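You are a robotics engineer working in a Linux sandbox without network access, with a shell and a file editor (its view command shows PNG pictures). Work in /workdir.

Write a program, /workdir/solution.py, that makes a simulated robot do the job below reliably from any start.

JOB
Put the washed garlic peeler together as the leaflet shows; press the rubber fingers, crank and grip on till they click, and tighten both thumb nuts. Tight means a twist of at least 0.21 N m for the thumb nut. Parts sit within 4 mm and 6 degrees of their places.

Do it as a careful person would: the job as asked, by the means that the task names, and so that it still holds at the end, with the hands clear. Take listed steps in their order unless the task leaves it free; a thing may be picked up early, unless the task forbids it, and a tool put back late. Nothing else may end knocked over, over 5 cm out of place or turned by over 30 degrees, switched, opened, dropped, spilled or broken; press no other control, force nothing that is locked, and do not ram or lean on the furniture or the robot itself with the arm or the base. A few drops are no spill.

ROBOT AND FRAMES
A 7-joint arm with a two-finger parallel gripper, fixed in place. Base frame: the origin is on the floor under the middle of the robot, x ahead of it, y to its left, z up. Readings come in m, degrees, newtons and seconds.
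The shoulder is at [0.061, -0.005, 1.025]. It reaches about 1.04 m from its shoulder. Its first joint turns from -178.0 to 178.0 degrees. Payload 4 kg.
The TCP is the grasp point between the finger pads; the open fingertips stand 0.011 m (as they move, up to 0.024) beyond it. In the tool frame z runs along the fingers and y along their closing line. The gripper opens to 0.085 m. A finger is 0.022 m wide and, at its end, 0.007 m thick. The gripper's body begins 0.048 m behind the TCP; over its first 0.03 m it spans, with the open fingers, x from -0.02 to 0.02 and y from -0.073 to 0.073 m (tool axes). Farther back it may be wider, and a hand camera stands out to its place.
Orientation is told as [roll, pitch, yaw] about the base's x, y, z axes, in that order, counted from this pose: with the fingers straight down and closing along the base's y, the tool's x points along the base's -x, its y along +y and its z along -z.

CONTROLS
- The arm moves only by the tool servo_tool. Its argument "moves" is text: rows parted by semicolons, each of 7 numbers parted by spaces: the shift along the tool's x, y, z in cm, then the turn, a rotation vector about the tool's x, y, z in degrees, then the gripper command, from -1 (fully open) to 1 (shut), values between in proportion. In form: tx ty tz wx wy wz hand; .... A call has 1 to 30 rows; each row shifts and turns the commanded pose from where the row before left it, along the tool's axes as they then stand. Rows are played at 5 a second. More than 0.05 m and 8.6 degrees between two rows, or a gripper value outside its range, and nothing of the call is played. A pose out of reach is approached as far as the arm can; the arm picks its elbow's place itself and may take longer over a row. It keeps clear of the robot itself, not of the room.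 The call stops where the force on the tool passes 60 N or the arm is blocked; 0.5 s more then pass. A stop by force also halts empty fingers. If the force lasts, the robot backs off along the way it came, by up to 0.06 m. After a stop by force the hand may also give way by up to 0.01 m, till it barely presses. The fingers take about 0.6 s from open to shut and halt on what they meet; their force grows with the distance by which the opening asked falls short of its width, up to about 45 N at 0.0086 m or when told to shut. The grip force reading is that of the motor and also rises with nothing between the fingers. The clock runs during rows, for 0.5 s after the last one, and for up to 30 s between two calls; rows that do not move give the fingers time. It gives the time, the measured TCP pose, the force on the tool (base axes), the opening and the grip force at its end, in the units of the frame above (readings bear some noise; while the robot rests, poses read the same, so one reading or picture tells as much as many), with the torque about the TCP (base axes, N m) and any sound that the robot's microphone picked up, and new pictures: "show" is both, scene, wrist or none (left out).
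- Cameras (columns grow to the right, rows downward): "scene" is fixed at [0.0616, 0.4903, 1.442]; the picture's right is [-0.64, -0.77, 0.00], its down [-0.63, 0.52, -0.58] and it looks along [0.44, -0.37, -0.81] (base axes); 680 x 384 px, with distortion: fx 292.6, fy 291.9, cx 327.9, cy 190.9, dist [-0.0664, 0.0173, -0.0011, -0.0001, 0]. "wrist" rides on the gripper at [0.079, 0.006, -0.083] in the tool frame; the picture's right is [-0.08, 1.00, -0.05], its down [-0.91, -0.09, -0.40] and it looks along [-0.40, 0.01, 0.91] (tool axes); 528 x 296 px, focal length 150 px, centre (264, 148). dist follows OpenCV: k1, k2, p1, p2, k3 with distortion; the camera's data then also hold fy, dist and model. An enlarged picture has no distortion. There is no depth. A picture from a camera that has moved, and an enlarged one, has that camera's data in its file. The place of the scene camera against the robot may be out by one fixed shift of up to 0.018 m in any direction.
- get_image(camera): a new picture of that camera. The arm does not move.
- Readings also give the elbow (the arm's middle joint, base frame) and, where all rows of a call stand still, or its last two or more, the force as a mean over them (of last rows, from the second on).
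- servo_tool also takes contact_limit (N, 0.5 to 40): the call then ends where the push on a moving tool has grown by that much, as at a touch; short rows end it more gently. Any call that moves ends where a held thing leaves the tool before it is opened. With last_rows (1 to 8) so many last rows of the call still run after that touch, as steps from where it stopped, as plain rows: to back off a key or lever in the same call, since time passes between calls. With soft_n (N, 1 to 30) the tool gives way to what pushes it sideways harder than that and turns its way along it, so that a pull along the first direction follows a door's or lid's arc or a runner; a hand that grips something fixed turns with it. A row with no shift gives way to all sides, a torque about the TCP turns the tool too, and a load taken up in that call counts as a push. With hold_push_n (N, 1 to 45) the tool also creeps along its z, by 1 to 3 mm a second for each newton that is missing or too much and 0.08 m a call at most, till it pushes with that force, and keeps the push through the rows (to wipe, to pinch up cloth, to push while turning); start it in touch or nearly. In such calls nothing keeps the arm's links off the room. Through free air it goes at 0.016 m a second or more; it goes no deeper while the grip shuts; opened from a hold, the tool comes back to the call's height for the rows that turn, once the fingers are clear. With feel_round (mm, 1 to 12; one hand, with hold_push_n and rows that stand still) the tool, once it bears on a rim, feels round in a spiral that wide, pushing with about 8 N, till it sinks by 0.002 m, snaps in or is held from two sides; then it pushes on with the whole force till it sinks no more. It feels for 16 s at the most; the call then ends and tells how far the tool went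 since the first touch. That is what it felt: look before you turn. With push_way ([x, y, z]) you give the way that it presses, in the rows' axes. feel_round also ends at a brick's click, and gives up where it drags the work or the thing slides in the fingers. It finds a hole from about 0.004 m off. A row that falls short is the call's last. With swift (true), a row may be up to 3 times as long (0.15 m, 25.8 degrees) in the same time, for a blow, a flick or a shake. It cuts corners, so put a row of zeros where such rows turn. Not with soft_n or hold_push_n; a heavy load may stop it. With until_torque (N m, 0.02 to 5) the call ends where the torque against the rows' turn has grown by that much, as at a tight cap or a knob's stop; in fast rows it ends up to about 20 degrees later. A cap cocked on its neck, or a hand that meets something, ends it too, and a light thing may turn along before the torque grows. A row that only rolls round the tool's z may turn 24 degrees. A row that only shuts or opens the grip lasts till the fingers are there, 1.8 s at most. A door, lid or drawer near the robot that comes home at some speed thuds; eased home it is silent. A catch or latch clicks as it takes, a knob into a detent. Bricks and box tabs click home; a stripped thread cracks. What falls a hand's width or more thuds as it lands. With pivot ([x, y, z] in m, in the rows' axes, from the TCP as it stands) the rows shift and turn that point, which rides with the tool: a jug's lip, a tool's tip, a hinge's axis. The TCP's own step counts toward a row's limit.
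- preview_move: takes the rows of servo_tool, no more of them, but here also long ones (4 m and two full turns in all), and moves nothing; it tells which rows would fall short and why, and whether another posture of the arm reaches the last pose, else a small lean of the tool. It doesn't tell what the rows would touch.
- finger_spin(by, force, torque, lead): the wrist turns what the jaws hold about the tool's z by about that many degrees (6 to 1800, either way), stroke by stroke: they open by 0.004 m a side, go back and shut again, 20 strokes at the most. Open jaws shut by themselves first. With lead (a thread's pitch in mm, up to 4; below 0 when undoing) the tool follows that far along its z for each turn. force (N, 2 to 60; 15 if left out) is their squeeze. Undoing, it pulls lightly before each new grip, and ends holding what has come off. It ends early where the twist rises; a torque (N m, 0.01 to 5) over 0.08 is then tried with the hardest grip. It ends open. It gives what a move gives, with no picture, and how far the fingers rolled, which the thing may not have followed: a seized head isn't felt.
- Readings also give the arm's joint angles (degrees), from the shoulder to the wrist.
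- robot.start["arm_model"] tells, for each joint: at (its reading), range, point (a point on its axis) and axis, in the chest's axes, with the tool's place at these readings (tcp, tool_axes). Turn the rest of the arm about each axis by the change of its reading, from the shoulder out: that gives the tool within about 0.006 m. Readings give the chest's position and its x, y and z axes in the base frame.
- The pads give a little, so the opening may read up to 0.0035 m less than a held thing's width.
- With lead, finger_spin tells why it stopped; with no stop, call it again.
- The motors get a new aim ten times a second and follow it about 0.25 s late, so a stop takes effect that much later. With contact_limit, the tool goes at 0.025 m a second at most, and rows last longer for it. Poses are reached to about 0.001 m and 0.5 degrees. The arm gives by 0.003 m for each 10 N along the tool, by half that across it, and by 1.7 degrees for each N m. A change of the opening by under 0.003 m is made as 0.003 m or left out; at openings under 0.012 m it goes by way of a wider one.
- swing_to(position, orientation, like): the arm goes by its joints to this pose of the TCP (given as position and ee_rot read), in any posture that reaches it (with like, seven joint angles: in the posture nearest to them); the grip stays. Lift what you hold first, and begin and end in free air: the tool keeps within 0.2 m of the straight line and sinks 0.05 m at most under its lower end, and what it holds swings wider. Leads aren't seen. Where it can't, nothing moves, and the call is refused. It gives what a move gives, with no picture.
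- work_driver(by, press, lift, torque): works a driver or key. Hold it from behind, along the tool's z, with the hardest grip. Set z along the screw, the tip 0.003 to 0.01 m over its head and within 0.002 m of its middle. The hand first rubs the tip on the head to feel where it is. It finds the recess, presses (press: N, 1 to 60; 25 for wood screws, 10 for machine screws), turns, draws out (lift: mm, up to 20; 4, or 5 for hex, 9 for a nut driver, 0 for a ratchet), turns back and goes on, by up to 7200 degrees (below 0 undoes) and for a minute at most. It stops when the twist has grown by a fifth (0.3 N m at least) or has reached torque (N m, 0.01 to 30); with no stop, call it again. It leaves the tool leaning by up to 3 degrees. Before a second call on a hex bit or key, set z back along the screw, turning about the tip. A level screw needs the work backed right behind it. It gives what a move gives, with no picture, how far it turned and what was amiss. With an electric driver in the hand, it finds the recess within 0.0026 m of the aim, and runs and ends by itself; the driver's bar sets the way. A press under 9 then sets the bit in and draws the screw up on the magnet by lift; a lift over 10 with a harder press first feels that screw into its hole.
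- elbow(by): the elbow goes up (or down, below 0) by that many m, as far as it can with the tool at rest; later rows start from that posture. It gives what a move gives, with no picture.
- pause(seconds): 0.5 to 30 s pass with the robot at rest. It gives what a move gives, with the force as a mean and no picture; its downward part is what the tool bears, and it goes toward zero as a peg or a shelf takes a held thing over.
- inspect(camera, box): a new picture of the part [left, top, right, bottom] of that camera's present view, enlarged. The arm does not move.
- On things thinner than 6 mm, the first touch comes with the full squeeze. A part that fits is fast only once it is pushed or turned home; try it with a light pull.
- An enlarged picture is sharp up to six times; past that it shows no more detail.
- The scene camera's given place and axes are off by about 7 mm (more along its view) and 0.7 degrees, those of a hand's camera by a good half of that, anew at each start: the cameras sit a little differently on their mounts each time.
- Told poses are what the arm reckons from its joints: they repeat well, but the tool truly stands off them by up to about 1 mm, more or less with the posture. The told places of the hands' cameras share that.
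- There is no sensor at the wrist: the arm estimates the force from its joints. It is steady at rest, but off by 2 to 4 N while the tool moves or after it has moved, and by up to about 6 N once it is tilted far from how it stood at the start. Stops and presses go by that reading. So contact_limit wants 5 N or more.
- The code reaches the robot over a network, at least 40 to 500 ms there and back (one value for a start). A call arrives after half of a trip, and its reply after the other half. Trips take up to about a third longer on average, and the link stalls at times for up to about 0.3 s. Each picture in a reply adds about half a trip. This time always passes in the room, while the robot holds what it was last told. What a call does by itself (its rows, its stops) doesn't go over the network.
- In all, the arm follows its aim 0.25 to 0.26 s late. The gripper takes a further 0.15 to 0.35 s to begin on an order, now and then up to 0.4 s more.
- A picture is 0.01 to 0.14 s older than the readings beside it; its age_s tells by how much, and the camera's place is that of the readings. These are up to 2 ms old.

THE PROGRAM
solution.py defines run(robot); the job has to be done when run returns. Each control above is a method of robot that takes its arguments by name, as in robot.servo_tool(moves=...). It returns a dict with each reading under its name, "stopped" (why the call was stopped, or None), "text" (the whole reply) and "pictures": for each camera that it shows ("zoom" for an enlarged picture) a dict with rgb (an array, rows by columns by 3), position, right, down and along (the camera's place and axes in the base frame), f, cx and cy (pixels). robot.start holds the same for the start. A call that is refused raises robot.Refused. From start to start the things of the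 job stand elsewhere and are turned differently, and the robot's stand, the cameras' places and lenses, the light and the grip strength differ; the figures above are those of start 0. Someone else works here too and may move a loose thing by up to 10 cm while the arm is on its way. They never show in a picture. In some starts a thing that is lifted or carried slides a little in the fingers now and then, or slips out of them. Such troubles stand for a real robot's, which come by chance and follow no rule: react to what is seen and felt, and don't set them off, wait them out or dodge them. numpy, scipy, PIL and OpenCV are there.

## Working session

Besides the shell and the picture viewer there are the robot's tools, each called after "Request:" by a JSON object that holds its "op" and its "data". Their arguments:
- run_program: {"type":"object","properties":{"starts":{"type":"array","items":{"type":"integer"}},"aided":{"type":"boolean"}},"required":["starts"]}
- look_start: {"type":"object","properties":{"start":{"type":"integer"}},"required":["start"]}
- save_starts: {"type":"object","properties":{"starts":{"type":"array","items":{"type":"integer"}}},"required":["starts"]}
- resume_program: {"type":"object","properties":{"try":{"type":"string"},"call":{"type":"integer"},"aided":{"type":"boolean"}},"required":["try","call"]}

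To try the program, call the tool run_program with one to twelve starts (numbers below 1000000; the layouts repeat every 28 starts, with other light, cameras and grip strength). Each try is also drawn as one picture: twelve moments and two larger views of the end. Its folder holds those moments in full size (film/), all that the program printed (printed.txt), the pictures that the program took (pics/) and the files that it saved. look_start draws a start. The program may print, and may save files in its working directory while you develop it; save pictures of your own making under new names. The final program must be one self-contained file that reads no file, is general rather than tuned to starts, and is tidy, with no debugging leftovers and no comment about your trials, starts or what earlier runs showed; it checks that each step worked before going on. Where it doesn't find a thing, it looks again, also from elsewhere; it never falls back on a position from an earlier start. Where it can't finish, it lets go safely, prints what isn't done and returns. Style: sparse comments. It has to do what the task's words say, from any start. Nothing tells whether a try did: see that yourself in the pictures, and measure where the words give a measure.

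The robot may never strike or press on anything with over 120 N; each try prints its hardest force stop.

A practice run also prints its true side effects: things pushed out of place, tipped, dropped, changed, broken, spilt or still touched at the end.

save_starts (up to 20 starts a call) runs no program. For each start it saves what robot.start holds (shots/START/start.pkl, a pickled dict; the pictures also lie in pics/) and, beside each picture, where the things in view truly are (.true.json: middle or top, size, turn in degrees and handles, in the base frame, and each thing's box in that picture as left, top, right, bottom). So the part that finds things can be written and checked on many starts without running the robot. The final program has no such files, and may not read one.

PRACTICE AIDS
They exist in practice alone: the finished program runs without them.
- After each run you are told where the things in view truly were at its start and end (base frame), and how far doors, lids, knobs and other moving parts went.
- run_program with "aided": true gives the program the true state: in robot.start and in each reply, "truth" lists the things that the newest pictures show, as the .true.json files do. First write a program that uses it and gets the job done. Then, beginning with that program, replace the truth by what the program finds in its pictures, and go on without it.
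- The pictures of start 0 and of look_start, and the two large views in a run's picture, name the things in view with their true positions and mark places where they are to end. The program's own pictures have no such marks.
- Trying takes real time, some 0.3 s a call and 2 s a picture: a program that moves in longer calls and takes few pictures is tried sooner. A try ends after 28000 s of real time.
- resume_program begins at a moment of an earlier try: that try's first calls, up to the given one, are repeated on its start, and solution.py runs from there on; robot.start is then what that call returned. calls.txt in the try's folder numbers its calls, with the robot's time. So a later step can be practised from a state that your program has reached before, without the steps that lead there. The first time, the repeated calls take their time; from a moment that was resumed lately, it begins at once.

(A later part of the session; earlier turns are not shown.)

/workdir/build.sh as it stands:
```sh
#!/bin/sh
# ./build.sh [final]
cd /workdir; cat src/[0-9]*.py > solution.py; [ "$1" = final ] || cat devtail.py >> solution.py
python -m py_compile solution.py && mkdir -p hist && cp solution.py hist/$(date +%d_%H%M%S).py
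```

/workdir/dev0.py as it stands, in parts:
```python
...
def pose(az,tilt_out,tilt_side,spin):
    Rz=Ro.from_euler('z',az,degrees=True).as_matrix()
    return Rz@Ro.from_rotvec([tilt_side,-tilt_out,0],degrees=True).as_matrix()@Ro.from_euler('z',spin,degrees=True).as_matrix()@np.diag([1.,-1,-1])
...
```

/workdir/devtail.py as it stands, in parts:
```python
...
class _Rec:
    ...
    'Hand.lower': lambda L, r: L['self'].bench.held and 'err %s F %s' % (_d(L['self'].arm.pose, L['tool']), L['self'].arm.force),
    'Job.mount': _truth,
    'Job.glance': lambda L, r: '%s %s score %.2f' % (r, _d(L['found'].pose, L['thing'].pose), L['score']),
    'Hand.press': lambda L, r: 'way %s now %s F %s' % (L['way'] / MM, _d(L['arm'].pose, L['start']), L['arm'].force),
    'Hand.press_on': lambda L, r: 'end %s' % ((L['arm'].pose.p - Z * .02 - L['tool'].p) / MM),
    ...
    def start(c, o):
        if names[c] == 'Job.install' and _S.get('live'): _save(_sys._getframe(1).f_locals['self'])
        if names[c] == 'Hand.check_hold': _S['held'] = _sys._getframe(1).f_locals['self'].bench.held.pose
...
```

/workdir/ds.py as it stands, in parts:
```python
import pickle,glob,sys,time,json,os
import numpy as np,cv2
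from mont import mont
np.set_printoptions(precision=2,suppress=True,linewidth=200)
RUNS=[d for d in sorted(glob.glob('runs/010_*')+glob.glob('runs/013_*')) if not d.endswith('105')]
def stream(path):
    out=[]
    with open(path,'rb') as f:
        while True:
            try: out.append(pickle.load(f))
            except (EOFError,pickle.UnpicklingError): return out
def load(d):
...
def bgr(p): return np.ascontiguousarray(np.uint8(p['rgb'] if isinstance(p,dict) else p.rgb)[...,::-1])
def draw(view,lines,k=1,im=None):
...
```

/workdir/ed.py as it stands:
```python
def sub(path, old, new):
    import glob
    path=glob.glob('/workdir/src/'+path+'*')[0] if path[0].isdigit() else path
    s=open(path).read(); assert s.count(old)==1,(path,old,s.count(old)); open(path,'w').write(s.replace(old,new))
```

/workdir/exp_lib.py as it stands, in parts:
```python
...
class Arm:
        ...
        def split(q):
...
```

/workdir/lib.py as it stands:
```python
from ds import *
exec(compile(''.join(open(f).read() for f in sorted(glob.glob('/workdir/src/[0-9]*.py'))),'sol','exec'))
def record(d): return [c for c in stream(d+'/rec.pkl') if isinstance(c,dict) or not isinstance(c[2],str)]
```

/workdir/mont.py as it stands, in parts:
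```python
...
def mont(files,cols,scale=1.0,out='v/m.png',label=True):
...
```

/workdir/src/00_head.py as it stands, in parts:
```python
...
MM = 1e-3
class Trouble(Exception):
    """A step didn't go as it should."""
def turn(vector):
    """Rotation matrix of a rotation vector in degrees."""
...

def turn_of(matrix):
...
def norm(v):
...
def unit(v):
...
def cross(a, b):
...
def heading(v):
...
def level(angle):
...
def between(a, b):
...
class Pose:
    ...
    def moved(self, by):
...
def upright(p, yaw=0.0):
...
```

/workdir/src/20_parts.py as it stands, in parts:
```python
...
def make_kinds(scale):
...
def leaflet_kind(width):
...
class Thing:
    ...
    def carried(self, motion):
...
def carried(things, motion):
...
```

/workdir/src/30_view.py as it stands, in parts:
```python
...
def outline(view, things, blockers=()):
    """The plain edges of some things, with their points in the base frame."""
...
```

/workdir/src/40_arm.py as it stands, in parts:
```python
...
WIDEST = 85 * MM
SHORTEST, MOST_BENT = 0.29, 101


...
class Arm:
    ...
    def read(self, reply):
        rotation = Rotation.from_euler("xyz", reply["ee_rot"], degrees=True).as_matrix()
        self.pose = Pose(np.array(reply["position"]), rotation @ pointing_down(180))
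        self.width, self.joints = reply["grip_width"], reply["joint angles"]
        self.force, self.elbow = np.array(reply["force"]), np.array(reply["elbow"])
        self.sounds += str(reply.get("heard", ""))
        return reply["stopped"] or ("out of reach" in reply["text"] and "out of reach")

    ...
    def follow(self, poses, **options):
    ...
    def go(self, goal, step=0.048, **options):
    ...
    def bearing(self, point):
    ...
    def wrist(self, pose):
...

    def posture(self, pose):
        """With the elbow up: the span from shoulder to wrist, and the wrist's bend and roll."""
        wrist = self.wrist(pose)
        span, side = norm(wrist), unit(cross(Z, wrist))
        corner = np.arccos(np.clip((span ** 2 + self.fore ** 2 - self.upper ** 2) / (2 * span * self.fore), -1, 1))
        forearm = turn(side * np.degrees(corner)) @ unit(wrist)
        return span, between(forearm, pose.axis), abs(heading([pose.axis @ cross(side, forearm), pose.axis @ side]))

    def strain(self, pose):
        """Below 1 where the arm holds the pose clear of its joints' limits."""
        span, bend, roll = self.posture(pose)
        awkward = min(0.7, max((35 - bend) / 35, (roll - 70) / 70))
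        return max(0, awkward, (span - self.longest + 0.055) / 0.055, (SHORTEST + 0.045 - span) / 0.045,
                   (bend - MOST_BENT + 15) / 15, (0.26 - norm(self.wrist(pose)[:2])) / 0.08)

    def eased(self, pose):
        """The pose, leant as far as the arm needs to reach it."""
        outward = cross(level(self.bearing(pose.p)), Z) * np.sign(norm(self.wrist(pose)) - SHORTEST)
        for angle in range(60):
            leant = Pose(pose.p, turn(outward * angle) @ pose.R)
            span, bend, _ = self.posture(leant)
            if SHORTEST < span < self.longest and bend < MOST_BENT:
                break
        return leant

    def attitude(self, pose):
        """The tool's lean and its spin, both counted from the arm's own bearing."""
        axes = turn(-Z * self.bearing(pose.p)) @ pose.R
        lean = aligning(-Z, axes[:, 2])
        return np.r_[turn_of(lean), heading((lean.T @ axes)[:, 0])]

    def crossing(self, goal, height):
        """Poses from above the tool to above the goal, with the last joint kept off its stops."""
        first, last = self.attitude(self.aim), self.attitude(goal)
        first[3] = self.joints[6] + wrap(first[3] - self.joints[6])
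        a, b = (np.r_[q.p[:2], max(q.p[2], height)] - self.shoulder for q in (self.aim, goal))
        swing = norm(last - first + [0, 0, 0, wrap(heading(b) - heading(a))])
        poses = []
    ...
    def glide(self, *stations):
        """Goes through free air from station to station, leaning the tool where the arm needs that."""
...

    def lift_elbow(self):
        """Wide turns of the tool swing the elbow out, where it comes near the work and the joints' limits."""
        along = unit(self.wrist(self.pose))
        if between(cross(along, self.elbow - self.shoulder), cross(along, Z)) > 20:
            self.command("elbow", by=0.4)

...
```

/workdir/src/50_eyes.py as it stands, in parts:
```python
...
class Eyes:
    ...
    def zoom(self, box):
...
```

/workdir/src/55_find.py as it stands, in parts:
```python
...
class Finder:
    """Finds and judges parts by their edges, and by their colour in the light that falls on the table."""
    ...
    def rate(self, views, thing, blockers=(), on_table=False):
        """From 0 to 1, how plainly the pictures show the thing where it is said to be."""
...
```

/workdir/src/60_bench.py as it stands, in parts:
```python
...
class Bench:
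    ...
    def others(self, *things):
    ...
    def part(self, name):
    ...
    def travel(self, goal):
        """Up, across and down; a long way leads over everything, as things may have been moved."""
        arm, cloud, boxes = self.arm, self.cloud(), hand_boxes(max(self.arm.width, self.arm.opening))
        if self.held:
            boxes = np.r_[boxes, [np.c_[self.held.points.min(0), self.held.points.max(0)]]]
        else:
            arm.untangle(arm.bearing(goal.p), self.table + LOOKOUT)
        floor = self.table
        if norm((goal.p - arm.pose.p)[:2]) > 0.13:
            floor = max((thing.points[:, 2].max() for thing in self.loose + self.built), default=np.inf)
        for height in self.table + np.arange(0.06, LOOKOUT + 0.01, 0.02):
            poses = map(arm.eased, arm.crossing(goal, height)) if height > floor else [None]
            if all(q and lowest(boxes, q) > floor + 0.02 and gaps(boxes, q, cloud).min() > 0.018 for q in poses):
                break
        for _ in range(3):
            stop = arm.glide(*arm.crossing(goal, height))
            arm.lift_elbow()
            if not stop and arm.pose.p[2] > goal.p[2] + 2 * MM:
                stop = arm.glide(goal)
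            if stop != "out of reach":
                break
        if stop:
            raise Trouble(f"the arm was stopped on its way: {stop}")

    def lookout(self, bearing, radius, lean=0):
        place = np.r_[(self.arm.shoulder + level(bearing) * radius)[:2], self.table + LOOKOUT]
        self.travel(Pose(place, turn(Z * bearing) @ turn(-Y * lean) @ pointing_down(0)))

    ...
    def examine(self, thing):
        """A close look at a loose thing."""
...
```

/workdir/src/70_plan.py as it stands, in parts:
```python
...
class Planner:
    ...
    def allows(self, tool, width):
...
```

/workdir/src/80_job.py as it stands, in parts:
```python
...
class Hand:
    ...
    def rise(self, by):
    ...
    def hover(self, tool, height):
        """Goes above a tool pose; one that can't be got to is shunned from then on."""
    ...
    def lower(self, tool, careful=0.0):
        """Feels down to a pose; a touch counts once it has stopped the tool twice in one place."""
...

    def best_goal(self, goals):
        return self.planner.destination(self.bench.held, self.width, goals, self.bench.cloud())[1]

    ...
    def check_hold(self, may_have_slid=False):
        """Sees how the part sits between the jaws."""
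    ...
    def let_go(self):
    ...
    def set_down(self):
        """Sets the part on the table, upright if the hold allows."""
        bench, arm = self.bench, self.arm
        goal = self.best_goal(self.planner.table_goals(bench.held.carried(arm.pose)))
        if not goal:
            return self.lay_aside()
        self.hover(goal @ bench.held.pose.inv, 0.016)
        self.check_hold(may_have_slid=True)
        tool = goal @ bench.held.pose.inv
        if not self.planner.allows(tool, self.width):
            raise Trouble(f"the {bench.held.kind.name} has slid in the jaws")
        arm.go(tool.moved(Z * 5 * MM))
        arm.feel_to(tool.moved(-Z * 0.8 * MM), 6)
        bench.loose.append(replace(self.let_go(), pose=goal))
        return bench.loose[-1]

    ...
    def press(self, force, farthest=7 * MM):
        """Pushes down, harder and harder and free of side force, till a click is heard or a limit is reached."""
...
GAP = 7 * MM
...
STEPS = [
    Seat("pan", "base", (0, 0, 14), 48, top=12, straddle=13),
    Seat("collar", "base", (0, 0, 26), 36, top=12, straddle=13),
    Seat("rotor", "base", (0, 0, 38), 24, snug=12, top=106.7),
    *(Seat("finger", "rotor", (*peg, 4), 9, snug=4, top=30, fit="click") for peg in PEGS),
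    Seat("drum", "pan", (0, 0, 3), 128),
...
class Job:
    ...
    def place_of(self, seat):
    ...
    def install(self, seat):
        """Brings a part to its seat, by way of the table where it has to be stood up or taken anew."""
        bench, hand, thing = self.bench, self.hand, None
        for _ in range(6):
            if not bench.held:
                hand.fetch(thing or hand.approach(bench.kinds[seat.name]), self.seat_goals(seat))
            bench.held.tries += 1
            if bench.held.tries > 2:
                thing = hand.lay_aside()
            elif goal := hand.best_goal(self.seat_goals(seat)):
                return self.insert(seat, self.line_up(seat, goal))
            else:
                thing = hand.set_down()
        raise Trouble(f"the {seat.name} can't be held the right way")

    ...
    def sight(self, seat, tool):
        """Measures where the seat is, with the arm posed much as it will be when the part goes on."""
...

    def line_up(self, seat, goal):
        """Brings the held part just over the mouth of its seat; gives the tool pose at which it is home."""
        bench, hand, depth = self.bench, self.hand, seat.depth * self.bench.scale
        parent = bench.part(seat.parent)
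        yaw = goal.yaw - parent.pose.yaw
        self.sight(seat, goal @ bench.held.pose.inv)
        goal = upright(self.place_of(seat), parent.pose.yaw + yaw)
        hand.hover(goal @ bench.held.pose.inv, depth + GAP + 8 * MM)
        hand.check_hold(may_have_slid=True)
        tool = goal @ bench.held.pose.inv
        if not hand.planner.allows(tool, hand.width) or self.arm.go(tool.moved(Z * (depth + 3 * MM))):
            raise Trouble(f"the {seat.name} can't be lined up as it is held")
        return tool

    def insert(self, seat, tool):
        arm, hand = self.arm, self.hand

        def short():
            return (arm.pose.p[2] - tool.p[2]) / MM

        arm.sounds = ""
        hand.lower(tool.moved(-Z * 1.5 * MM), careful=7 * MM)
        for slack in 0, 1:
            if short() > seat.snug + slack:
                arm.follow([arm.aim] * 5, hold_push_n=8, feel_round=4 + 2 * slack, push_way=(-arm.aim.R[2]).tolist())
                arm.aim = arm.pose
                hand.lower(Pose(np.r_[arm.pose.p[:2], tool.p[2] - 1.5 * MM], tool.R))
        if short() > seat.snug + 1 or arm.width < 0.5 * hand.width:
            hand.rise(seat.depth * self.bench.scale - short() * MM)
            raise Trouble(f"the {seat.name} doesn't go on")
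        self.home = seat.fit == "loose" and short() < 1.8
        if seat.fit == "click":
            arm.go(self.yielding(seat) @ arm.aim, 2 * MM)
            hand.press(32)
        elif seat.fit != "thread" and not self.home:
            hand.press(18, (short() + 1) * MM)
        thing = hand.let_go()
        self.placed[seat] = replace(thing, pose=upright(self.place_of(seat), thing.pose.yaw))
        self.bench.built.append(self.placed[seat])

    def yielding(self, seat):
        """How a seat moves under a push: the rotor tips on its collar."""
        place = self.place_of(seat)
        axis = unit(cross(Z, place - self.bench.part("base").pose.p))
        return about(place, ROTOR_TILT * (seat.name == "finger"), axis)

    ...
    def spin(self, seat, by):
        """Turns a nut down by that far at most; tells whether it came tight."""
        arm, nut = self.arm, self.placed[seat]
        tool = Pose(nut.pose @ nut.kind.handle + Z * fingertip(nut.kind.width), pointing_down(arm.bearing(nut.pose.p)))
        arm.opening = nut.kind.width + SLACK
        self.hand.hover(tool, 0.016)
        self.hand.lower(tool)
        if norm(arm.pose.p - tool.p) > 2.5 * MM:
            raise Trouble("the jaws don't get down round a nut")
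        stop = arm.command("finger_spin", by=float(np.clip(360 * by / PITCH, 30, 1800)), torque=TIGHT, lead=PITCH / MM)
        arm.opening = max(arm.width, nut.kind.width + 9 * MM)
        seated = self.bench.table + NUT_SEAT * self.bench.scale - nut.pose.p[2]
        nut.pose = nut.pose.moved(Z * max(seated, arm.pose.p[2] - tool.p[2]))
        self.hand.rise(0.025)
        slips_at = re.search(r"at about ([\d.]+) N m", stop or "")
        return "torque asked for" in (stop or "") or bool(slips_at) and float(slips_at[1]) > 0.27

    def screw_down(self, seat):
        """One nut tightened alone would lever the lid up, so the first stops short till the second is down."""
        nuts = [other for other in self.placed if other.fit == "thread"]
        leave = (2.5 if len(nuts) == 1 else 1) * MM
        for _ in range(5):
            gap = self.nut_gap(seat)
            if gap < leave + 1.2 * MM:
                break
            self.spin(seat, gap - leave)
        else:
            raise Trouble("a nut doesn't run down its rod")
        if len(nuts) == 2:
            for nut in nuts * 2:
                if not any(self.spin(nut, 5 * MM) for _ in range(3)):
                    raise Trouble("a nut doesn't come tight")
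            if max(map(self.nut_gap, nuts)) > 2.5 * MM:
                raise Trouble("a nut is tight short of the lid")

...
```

View /workdir/runs/024_start150/film.png

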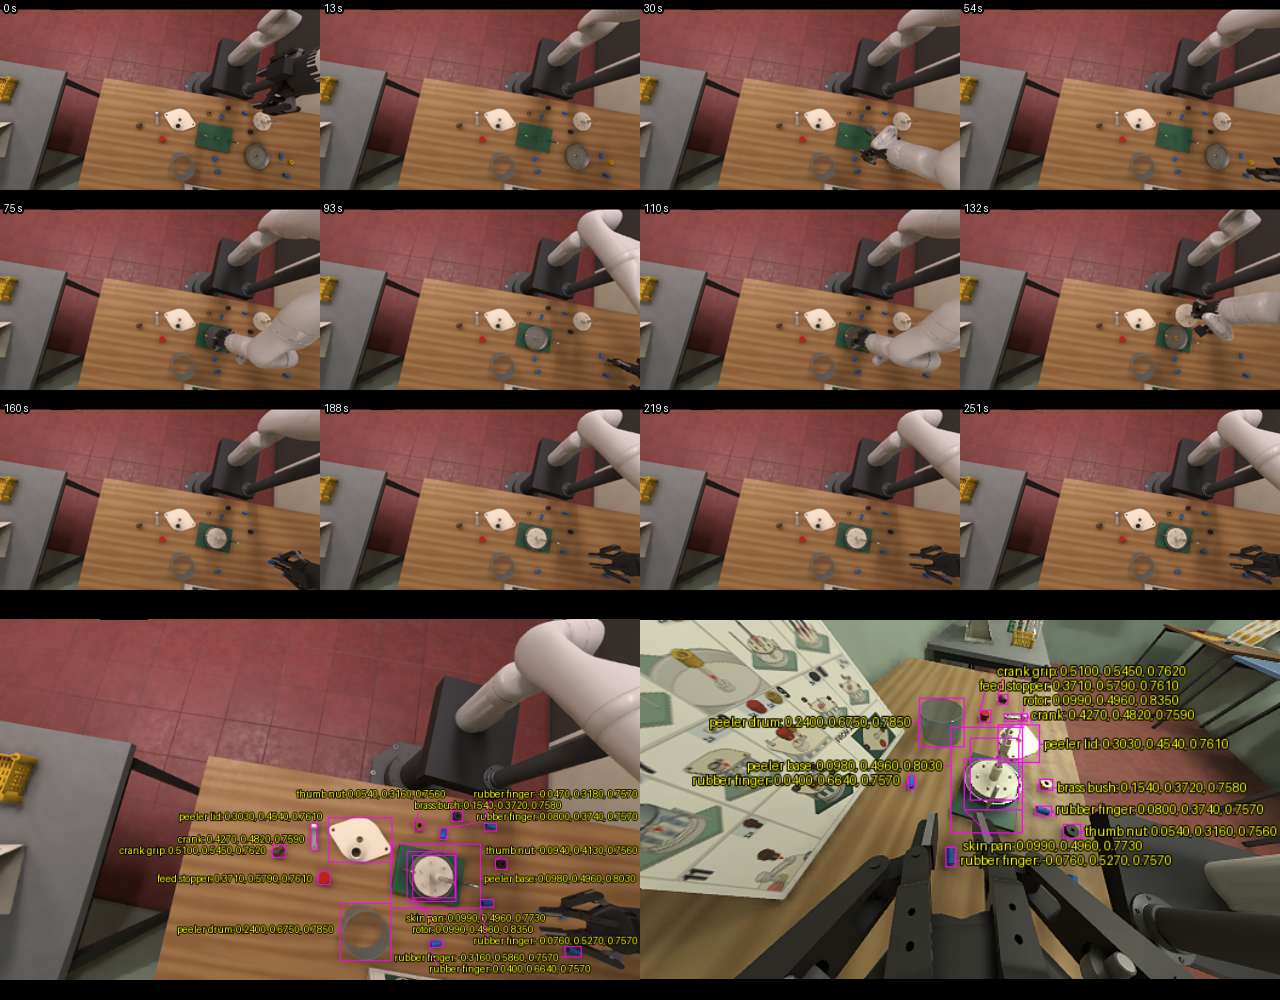

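```bash
cd /workdir && export OMP_NUM_THREADS=1; python - <<'E'
from lib import *
for s in range(28):
    st=pickle.load(open(f'shots/{s}/start.pkl','rb'))
    t=json.load(open(glob.glob(f'shots/{s}/pics/*scene*.true.json')[0])); t=[v for v in t.values() if isinstance(v,list) and v and isinstance(v[0],dict)][0]
    b=[x for x in t if 'base' in x['name']]
    arm=Arm(type('R',(),{'start':st}))
    c=np.array(b[0].get('centre') or b[0].get('middle')) if b else np.zeros(3)
    print(s,np.round(st['pictures']['scene']['position'],2),np.round(arm.shoulder,2),'b %.0f r %.2f'%(arm.bearing(c),norm((c-arm.shoulder)[:2])),end=' | ' if s%2==0 else '\n')
r=record('runs/024_start150')[0];print({k:v for k,v in r['pictures']['scene'].items() if k!='rgb'})
ims=[bgr(pickle.load(open(f'shots/{s}/start.pkl','rb'))['pictures']['scene']) for s in (10,0)]+[cv2.imread(sorted(glob.glob('runs/024_start150/film/*'))[k]) for k in (3,11)]
mont(ims,2,0.9)
E
```

```text
0 [0.06 0.49 1.44] [ 0.06 -0.    1.02] b 37 r 0.56 | 1 [0.23 0.49 1.45] [ 0.06 -0.    1.02] b 44 r 0.52
2 [0.06 0.5  1.44] [ 0.06 -0.    1.02] b 44 r 0.52 | 3 [0.05 0.64 1.28] [ 0.06 -0.    1.02] b 38 r 0.58
4 [0.39 0.63 1.29] [0.06 0.   1.02] b -9 r 0.48 | 5 [ 0.4  -0.64  1.45] [ 0.06 -0.    1.02] b -22 r 0.55
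6 [0.24 0.49 1.29] [ 0.06 -0.    1.02] b -17 r 0.40 | 7 [0.4  0.48 1.29] [ 0.06 -0.    1.02] b -20 r 0.45
8 [0.41 0.48 1.32] [ 0.06 -0.    1.02] b -25 r 0.50 | 9 [0.06 0.64 1.28] [0.06 0.   1.02] b 47 r 0.48
10 [0.22 0.64 1.45] [ 0.06 -0.    1.02] b 86 r 0.50 | 11 [ 0.41 -0.63  1.44] [ 0.06 -0.    1.02] b -6 r 0.46
12 [ 0.4  -0.63  1.3 ] [0.06 0.   1.02] b 36 r 0.51 | 13 [0.06 0.64 1.29] [ 0.06 -0.    1.02] b 42 r 0.57
14 [0.05 0.64 1.44] [0.06 0.   1.02] b 35 r 0.56 | 15 [ 0.05 -0.48  1.45] [ 0.06 -0.    1.02] b 40 r 0.48
16 [0.41 0.5  1.29] [0.06 0.   1.02] b 32 r 0.49 | 17 [0.06 0.48 1.29] [ 0.06 -0.    1.02] b -16 r 0.40
18 [ 0.07 -0.49  1.29] [ 0.06 -0.    1.02] b -6 r 0.56 | 19 [0.06 0.63 1.29] [ 0.06 -0.    1.02] b -5 r 0.43
20 [0.05 0.63 1.44] [ 0.06 -0.    1.02] b 34 r 0.51 | 21 [0.4  0.64 1.28] [0.06 0.   1.02] b 37 r 0.62
22 [0.23 0.49 1.44] [ 0.06 -0.    1.02] b 37 r 0.51 | 23 [ 0.22 -0.48  1.45] [0.06 0.   1.02] b -6 r 0.45
24 [0.06 0.63 1.45] [ 0.06 -0.    1.02] b -25 r 0.40 | 25 [ 0.41 -0.64  1.45] [0.06 0.   1.02] b -10 r 0.45
26 [0.07 0.65 1.45] [ 0.06 -0.    1.02] b 34 r 0.63 | 27 [ 0.41 -0.48  1.29] [ 0.06 -0.    1.02] b 47 r 0.52
{'position': array([0.4 , 0.5 , 1.45]), 'right': array([-0.96, -0.27,  0.  ]), 'down': array([-0.26,  0.95, -0.16]), 'along': array([ 0.04, -0.16, -0.99]), 'f': 262.3, 'cx': 338.3, 'cy': 196.0, 'fy': 262.7, 'dist': array([-0.06,  0.03,  0.  ,  0.  ,  0.  ]), 'model': 'radial', 'age_s': 0.038}
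```

View /workdir/v/m.png

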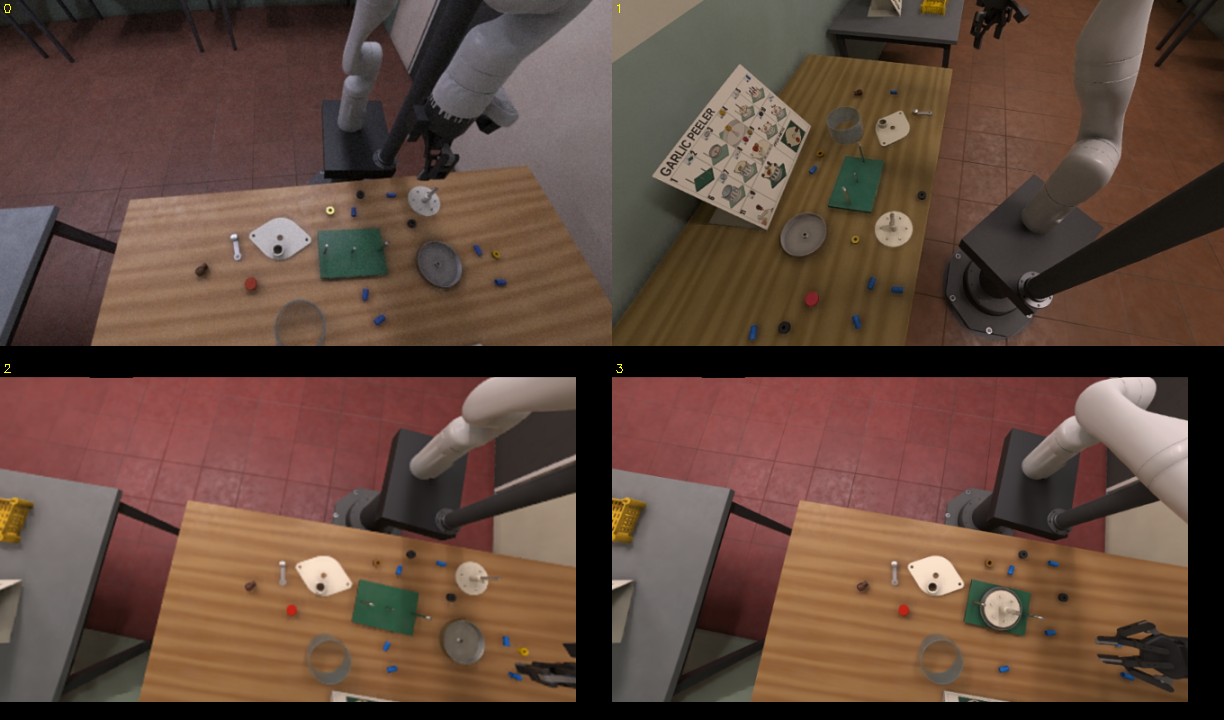

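```bash
cd /workdir && export OMP_NUM_THREADS=1; python - <<'E'
from lib import *
def cam(p): return np.array([[p['f'],0,p['cx']],[0,p.get('fy',p['f']),p['cy']],[0,0,1]]),np.c_[p['right'],p['down'],p['along']]
def ray(p,u):
    K,R=cam(p); q=cv2.undistortPoints(np.float32([[u]]),K,np.array(p['dist']))[0,0]; return np.array(p['position']),R@np.r_[q,1]
P=[pickle.load(open(f'shots/{s}/start.pkl','rb'))['pictures']['scene'] for s in (10,0)]+[record('runs/024_start150')[0]['pictures']['scene']]
for p,u in zip(P,[(384/.9,162/.9),((1037-612)/.9,291/.9),(447/.9,(523-377)/.9)]):
    o,d=ray(p,u); print(p['rgb'].shape,(o+d*(0.74-o[2])/d[2]).round(3).tolist())
ims=[]
for s in (0,2,4,5,11,12,15,18,21,23,25,27):
    p=pickle.load(open(f'shots/{s}/start.pkl','rb'))['pictures']['scene'];K,R=cam(p);im=bgr(p)
    for sg in 1,-1:
        pts=np.array([[-0.045,.135*sg,z] for z in np.arange(.74,1.3,.04)])
        q=(pts-p['position'])@R; q=q[q[:,2]>.05]
        if len(q):
          for u in cv2.projectPoints(q,np.zeros(3),np.zeros(3),K,np.array(p['dist']))[0][:,0]:
            if abs(u).max()<1e4: cv2.circle(im,tuple(int(v) for v in u),3,(0,255,0) if sg*p['position'][1]>0 else (0,0,255),-1)
    ims.append(im)
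mont(ims,4,.48)
for d in sorted(glob.glob('runs/016_*')):
    rec=record(d);arm=Arm(type('R',(),{'start':rec[0]}));c=rec[0]['pictures']['scene']['position'];m=9;j=[]
    for name,k,r in rec[1:]:
        if name in('inspect','get_image'): continue
        arm.read(r);w=arm.shoulder+arm.wrist(arm.pose);m=min(m,norm(np.r_[np.linspace(arm.elbow,w,20),np.linspace(w,arm.pose.p,20)]-c).min());j.append(arm.joints[0])
    print(d[-3:],c,'%.2f'%m,min(j),max(j),end=' | ')
E
```

```text
(384, 680, 3) [-0.042, 0.189, 0.74]
(384, 680, 3) [-0.051, 0.156, 0.74]
(384, 680, 3) [0.023, 0.169, 0.74]
141 [0.07 0.65 1.3 ] 0.12 -52.0 109.1 | 142 [0.23 0.64 1.44] 0.20 -56.8 108.7 | 143 [0.23 0.64 1.28] 0.12 -58.5 108.9 | 145 [ 0.24 -0.49  1.29] 0.17 -43.7 9.6 | 146 [0.22 0.48 1.45] 0.25 -99.4 79.7 | 147 [0.05 0.48 1.29] 0.34 -86.6 66.5 | 148 [0.05 0.63 1.48] 0.39 -96.7 80.5 | 149 [0.4  0.5  1.44] 0.18 -31.0 109.6 | 150 [0.4  0.5  1.45] 0.17 17.5 110.0 | 151 [0.23 0.49 1.45] 0.25 -99.5 68.1 | 152 [0.4  0.64 1.29] 0.10 -28.1 99.1 | 153 [0.06 0.5  1.45] 0.17 -36.7 100.1 | 
```

View /workdir/v/m.png

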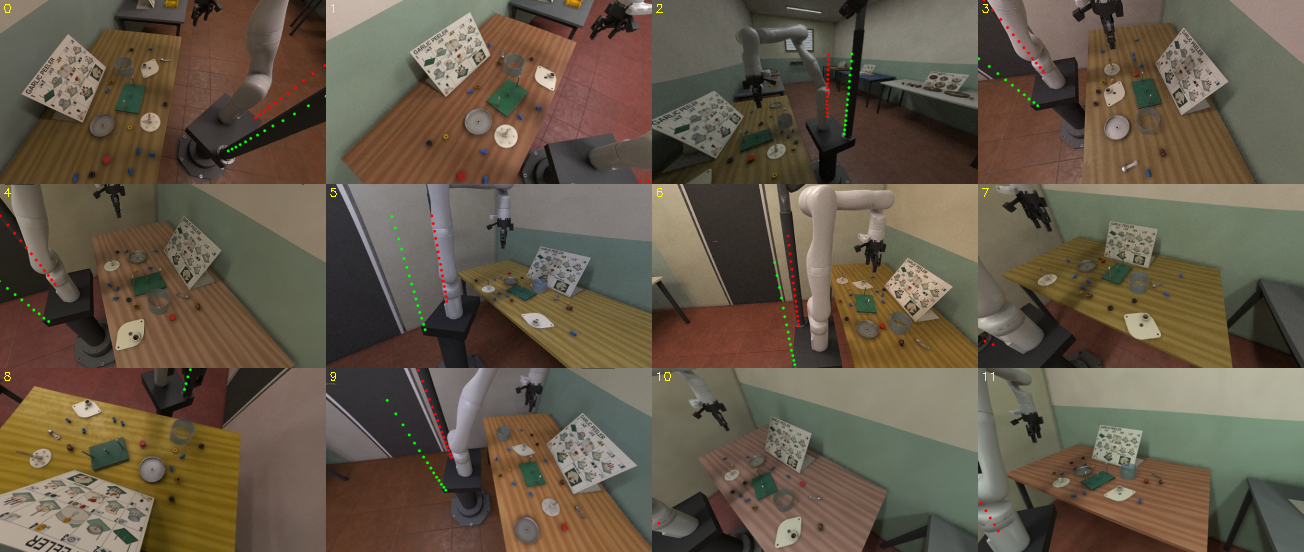

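```bash
cd /workdir
python - <<'E'
from ed import sub
s=open('src/40_arm.py').read()
a=s.index('    def posture(self, pose):'); b=s.index('    def attitude(self, pose):')
s=s[:a]+'''    def posture(self, pose):
        """With the elbow as high as the mast lets it be: the span to the wrist, its bend and roll, the elbow's swivel."""
        wrist = self.wrist(pose)
        span, along = norm(wrist), unit(wrist)
        corner = np.arccos(np.clip((span ** 2 + self.fore ** 2 - self.upper ** 2) / (2 * span * self.fore), -1, 1))
        for swivel in range(0, 75, 3):
            side = turn(along * swivel) @ unit(cross(Z, wrist))
            forearm = turn(side * np.degrees(corner)) @ along
            if min(heading(wrist), heading(wrist - forearm * self.fore)) < FARTHEST_LEFT:
                break
        roll = heading([pose.axis @ cross(side, forearm), pose.axis @ side])
        return span, between(forearm, pose.axis), abs(roll), swivel

    def strain(self, pose):
        """Below 1 where the arm holds the pose clear of its joints' limits and of its own body."""
        span, bend, roll, swivel = self.posture(pose)
        awkward, wrist = min(0.7, max((35 - bend) / 35, (roll - 70) / 70)), self.wrist(pose)[:2]
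        return max(awkward, swivel / MOST_SWIVEL, (span - self.longest + 0.055) / 0.055, (SHORTEST + 0.045 - span) / 0.045,
                   (bend - MOST_BENT + 15) / 15, (0.26 - norm(wrist)) / 0.08, (0.18 - norm(wrist - MAST)) / 0.07)

    def eased(self, pose):
        """The pose, leant as far as the arm needs to reach it."""
        out = level(self.bearing(pose.p))
        for _ in range(70):
            span, bend, _, swivel = self.posture(pose)
            if swivel > MOST_SWIVEL or norm(self.wrist(pose)[:2] - MAST) < 0.11:
                axis = out
            elif span < SHORTEST:
                axis = cross(Z, out)
            elif span > self.longest or bend > MOST_BENT:
                axis = cross(out, Z)
            else:
                break
            pose = Pose(pose.p, turn(axis) @ pose.R)
        return pose

'''+s[b:]
open('src/40_arm.py','w').write(s)
sub('40','''SHORTEST, MOST_BENT = 0.29, 101
''','''SHORTEST, MOST_BENT, MOST_SWIVEL = 0.29, 101, 50
MAST, FARTHEST_LEFT = (-0.106, 0.17), 106  # the robot's mast as seen from the shoulder, and the bearing that it leaves free
''')
sub('40','''    def lift_elbow(self):''','''    def retrace(self, stations):
        reached = np.argmin([norm(q.p - self.pose.p) + norm(turn_of(q.R.T @ self.pose.R)) / 200 for q in stations])
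        self.glide(*stations[max(reached - 1, 0)::-1])

    def lift_elbow(self):''')
sub('60','''        for _ in range(3):
            stop = arm.glide(*arm.crossing(goal, height))
            arm.lift_elbow()
            if not stop and arm.pose.p[2] > goal.p[2] + 2 * MM:
                stop = arm.glide(goal)
            if stop != "out of reach":
                break
        if stop:
''','''        way = arm.crossing(goal, height)
        for _ in range(2):
            stop = arm.glide(*arm.crossing(goal, height))
            arm.lift_elbow()
            if not stop and arm.pose.p[2] > goal.p[2] + 2 * MM:
                stop = arm.glide(goal)
            if stop != "out of reach":
                break
        if stop and "left the tool" not in stop:
            arm.retrace(way)
        if stop:
''')
sub('60','''    def lookout(self, bearing, radius, lean=0):
''','''    def lookout(self, bearing, radius, lean=0):
        bearing = min(bearing, FARTHEST_LEFT + 12)
''')
E
./build.sh; grep -n "posture\|route" t_plan.py | head; sed -n '/mount collar/,/mount rotor/p' runs/024_start145/log.txt | cut -c1-150; grep "finger_spin" runs/024_start145/log.txt | tail -1 | cut -c90-400
```

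```text
  70   89.4 p031 mount collar cpu 9 TRUE thrust collar [ 0.6 -0.2  0.7] tilt 0 ======
  72   92.4 p032 grasp cost 0.1 att [ 0.  0.  0. -7.] w11 r0.35
  74   93.8 p033 examine rotor[406  23 793] tilt0 s0.85
  78   99.5 p034 check_hold rotor change [ 0.2 -0.   0.1] [ 0.  -0.2  1.1] score 0.80 w 10.9
  79  100.8 p034 fetch rotor tool err [-0.4 -0.2 -0.2] [-0.  -0.  -0.1] width 10.9/11.1 j [ 13  24  12 122  -9  34   2]
  82  104.7 p035 sight base moved [-0.3 -0.1] score 0.92
  85  107.5 p036 check_hold rotor* change [ 0.1 -0.1 -0. ] [ 0.  0. -1.] score 0.73 w 10.9
  87  111.4 p036 lower err [-0.1 -0.   1.4] [-0.2  0.  -0.1] F [1.5 0.5 3. ]
  90  113.9 p037 glance True [ 0.  -0.5  0. ] [ 0.  0. -0.] score 0.81
  90  113.9 p037 mount rotor cpu 10 TRUE rotor [ 0.9 -0.2  0.6] tilt 0 ======
0.9, -0.4, -1.4] w38.5 fingers rolled: 66.0 | strokes: 2 | stopped: the twist at the wrist rose to the torque asked for
```

```bash
cd /workdir && cat >> lib.py <<'E'
class Fake:
    Refused=KeyError
    def __init__(s,rec): s.rec,s.start,s.n=rec,rec[0],0
    def inspect(s,**k):
        p=s.rec[s.n][2]['pictures']['zoom']; return {'pictures':{'zoom':dict(p,rgb=cv2.imdecode(p['rgb'],1))}}
def job_at(d,n,rec=None):
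    """A Job in the last saved state before call n, whose next picture is that of call n."""
    rec=rec or record(d); st=[s for s in stream(d+'/states.pkl') if s['n']<=n][-1]; job=Job(Fake(rec)); b=job.bench
    b.table,b.scale,b.known_table=st['table'],st['scale'],st['known']; b.kinds=make_kinds(b.scale)
    b.eyes.error,b.eyes.mount=Pose(*st['error']),Pose(*st['mount']); b.finder=Finder.__new__(Finder); b.finder.cast=st['cast']
    for k in 'loose','built','boards': setattr(b,k,[Thing(b.kinds.get(m) or leaflet_kind(w),Pose(p,R)) for m,p,R,w in st[k]])
    job.placed=dict(zip(STEPS,b.built[1:])); del job.to_do[:-st['left']]; goto(job,n); return job
def goto(job,n):
    r=job.bench.robot; r.n=n; job.arm.read([c[2] for c in r.rec[1:n+1] if c[0] not in('inspect','get_image')][-1]); job.arm.aim=job.arm.pose; job.arm.opening=job.arm.width
E
cat > t_slide.py <<'E'
from lib import *
ims=[]
for d,name,ns in ('runs/016_start145','rotor',(68,72,77,90)),('runs/016_start153','lid',[]):
    if not ns: ns=[int(l.split()[0]) for l in open(d+'/log.txt') if 'examine '+name in l][-1:]+[int(l.split()[0]) for l in open(d+'/log.txt') if 'check_hold '+name in l]
    job=job_at(d,ns[0]); b=job.bench; t=[t for t in b.loose if t.kind.name==name][0]; b.examine(t); b.loose.remove(t)
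    for i,n in enumerate(ns[1:]):
        goto(job,n)
        if not i: b.held=t.carried(job.arm.pose.inv)
        old=b.held.pose; v=b.eyes.zoom([0]*4); s0=b.finder.rate([v],b.held.carried(v.tool),b.others()); t0=time.time(); job.hand.check_hold(i>0)
        print(name,n,(b.held.pose.p-old.p)/MM,turn_of(b.held.pose.R@old.R.T),'%.2f -> %.2f  %.2f s'%(s0,b.finder.rate([v],b.held.carried(v.tool),b.others()),time.time()-t0))
        ims.append(draw(v,[outline(v,[b.held.carried(v.tool)])]))
mont(ims,3,.85)
E
OMP_NUM_THREADS=1 python t_slide.py
```

```text
rotor 72 [0.   0.28 0.03] [ 0.04 -0.24 -0.17] 0.80 -> 0.82  0.08 s
rotor 77 [ 0.05  0.13 -0.02] [-0.07 -0.06  0.05] 0.76 -> 0.76  0.52 s
rotor 90 [0.15 0.18 5.61] [-0.1   0.21 -2.4 ] 0.46 -> 0.75  0.52 s
lid 389 [ 0.16 -0.28 -0.95] [-0.03 -1.54  0.5 ] 0.68 -> 0.73  0.07 s
lid 394 [0.76 0.38 0.78] [ 0.17  1.39 -0.17] 0.58 -> 0.75  0.50 s
```

View /workdir/v/m.png

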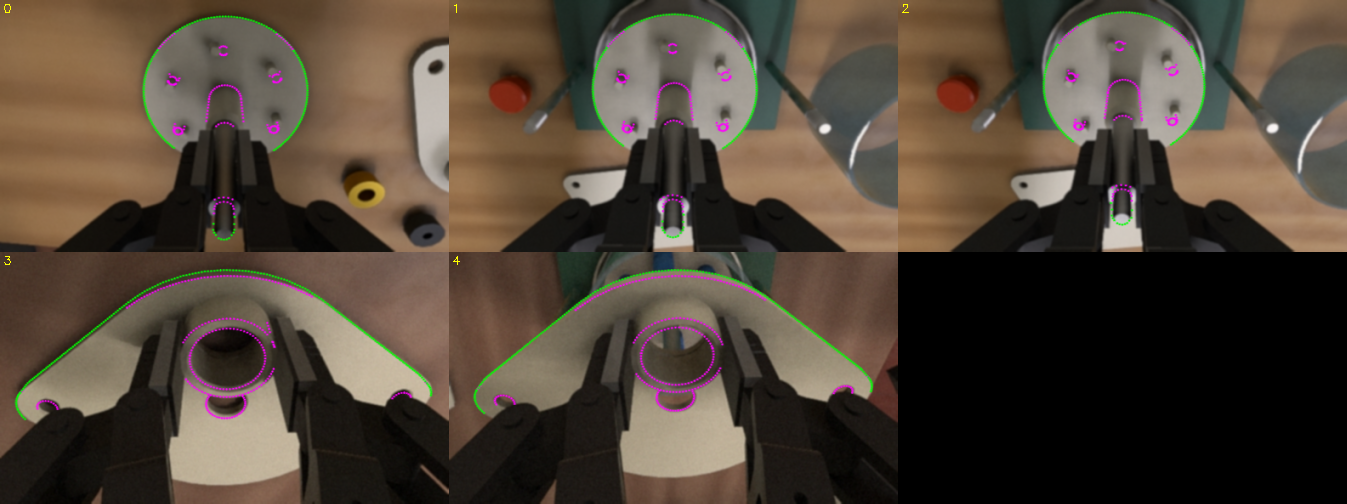

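```bash
cd /workdir
python - <<'E'
from lib import *
r=[c for c in record('runs/024_start145')[1:] if c[0]=='finger_spin'][-1][2]; print({k:v for k,v in r.items() if k in('fingers rolled','strokes','stopped')})
from ed import sub
s=open('src/80_job.py').read()
a=s.index('    def line_up(self, seat, goal):'); b=s.index('    def yielding(self, seat):')
s=s[:a]+'''    def line_up(self, seat, goal):
        """Brings the held part just over the mouth of its seat; gives the pose in which it is home."""
        bench, hand, depth = self.bench, self.hand, seat.depth * self.bench.scale
        parent = bench.part(seat.parent)
        yaw = goal.yaw - parent.pose.yaw
        self.sight(seat, hand.tool_for(goal))
        goal = upright(self.place_of(seat), parent.pose.yaw + yaw)
        hand.hover(hand.tool_for(goal), depth + GAP + 8 * MM)
        hand.check_hold(may_have_slid=True)
        tool = hand.tool_for(goal)
        if not hand.planner.allows(tool, hand.width) or self.arm.go(tool.moved(Z * (depth + 3 * MM))):
            raise Trouble(f"the {seat.name} can't be lined up as it is held")
        return goal

    def slide_on(self, seat, goal):
        """Lowers the part as far as it goes with a light touch; tells by how many mm it stays short."""
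        arm, hand, tool = self.arm, self.hand, self.hand.tool_for(goal)

        def short():
            return (arm.pose.p - hand.tool_for(goal).p)[2] / MM

        hand.lower(tool.moved(-Z * 1.5 * MM), careful=7 * MM)
        if short() > 1.8:
            hand.check_hold(may_have_slid=True)
        for slack in 0, 1:
            if short() > seat.snug + slack and norm((hand.tool_for(goal).p - tool.p)[:2]) < 2.5 * MM:
                arm.follow([arm.aim] * 5, hold_push_n=8, feel_round=4 + 2 * slack, push_way=(-arm.aim.R[2]).tolist())
                arm.aim = arm.pose
                hand.lower(Pose(arm.pose.p - Z * (short() + 1.5) * MM, tool.R))
        if short() > seat.snug + 1 or arm.width < 0.5 * hand.width:
            hand.rise(seat.depth * self.bench.scale - short() * MM)
            raise Trouble(f"the {seat.name} doesn't go on")
        return short()

    def insert(self, seat, goal):
        arm, hand = self.arm, self.hand
        goal, arm.sounds = self.line_up(seat, goal), ""
        short = self.slide_on(seat, goal)
        self.home = seat.fit == "loose" and short < 1.8
        if seat.fit == "click":
            arm.go(self.yielding(seat) @ arm.aim, 2 * MM)
            hand.press(32)
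        elif seat.fit != "thread" and not self.home:
            hand.press(18, (short + 1) * MM)
        thing = hand.let_go()
        self.placed[seat] = replace(thing, pose=upright(self.place_of(seat), thing.pose.yaw))
        self.bench.built.append(self.placed[seat])

'''+s[b:]
open('src/80_job.py','w').write(s)
sub('80','return self.insert(seat, self.line_up(seat, goal))','return self.insert(seat, goal)')
sub('80','''    def best_goal(self, goals):''','''    def tool_for(self, goal):
        return goal @ self.bench.held.pose.inv

    def best_goal(self, goals):''')
sub('80','''        self.hover(goal @ bench.held.pose.inv, 0.016)
        self.check_hold(may_have_slid=True)
        tool = goal @ bench.held.pose.inv
''','''        self.hover(self.tool_for(goal), 0.016)
        self.check_hold(may_have_slid=True)
        tool = self.tool_for(goal)
''')
sub('80','24, snug=12, top=106.7','24, top=106.7')
sub('80','''        """Turns a nut down by that far at most; tells whether it came tight."""''','''        """Turns a nut down by that far at most; tells whether it was tight already."""''')
sub('80','''        arm.opening = max(arm.width, nut.kind.width + 9 * MM)
''','''        arm.opening, rolled = max(arm.width, nut.kind.width + 9 * MM), arm.reply.get("fingers rolled", 0)
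''')
sub('80','''        return "torque asked for" in (stop or "") or bool(slips_at) and float(slips_at[1]) > 0.27
''','''        return rolled < 45 and "torque asked for" in (stop or "") or bool(slips_at) and float(slips_at[1]) > 0.27
''')
sub('80','''            for nut in nuts * 2:
                if not any(self.spin(nut, 5 * MM) for _ in range(3)):
                    raise Trouble("a nut doesn't come tight")
''','''            if not any(map(all, pairwise(self.spin(nut, 3 * MM) for nut in nuts * 7))):
                raise Trouble("a nut doesn't come tight")
''')
sub('40','''        self.width, self.joints = reply["grip_width"], reply["joint angles"]
''','''        self.reply, self.width, self.joints = reply, reply["grip_width"], reply["joint angles"]
''')
sub('devtail.py',"""    'Job.mount': _truth,
""","""    'Job.mount': _truth,
    'Job.spin': lambda L, r: '%s rolled %.0f %s' % (r, L['rolled'], 'truth' in L['self'].bench.robot.start and [(u['name'][-3:], round(u['centre'][2] * 1000), u['yaw'], u['tilt']) for u in L['self'].bench.robot.r.get_image(camera='wrist')['truth'] if u['name'][-3:] in ('nut', 'lid')]),
""")
E
./build.sh
```

```text
{'stopped': 'the twist at the wrist rose to the torque asked for', 'fingers rolled': 66.0, 'strokes': 2}
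```

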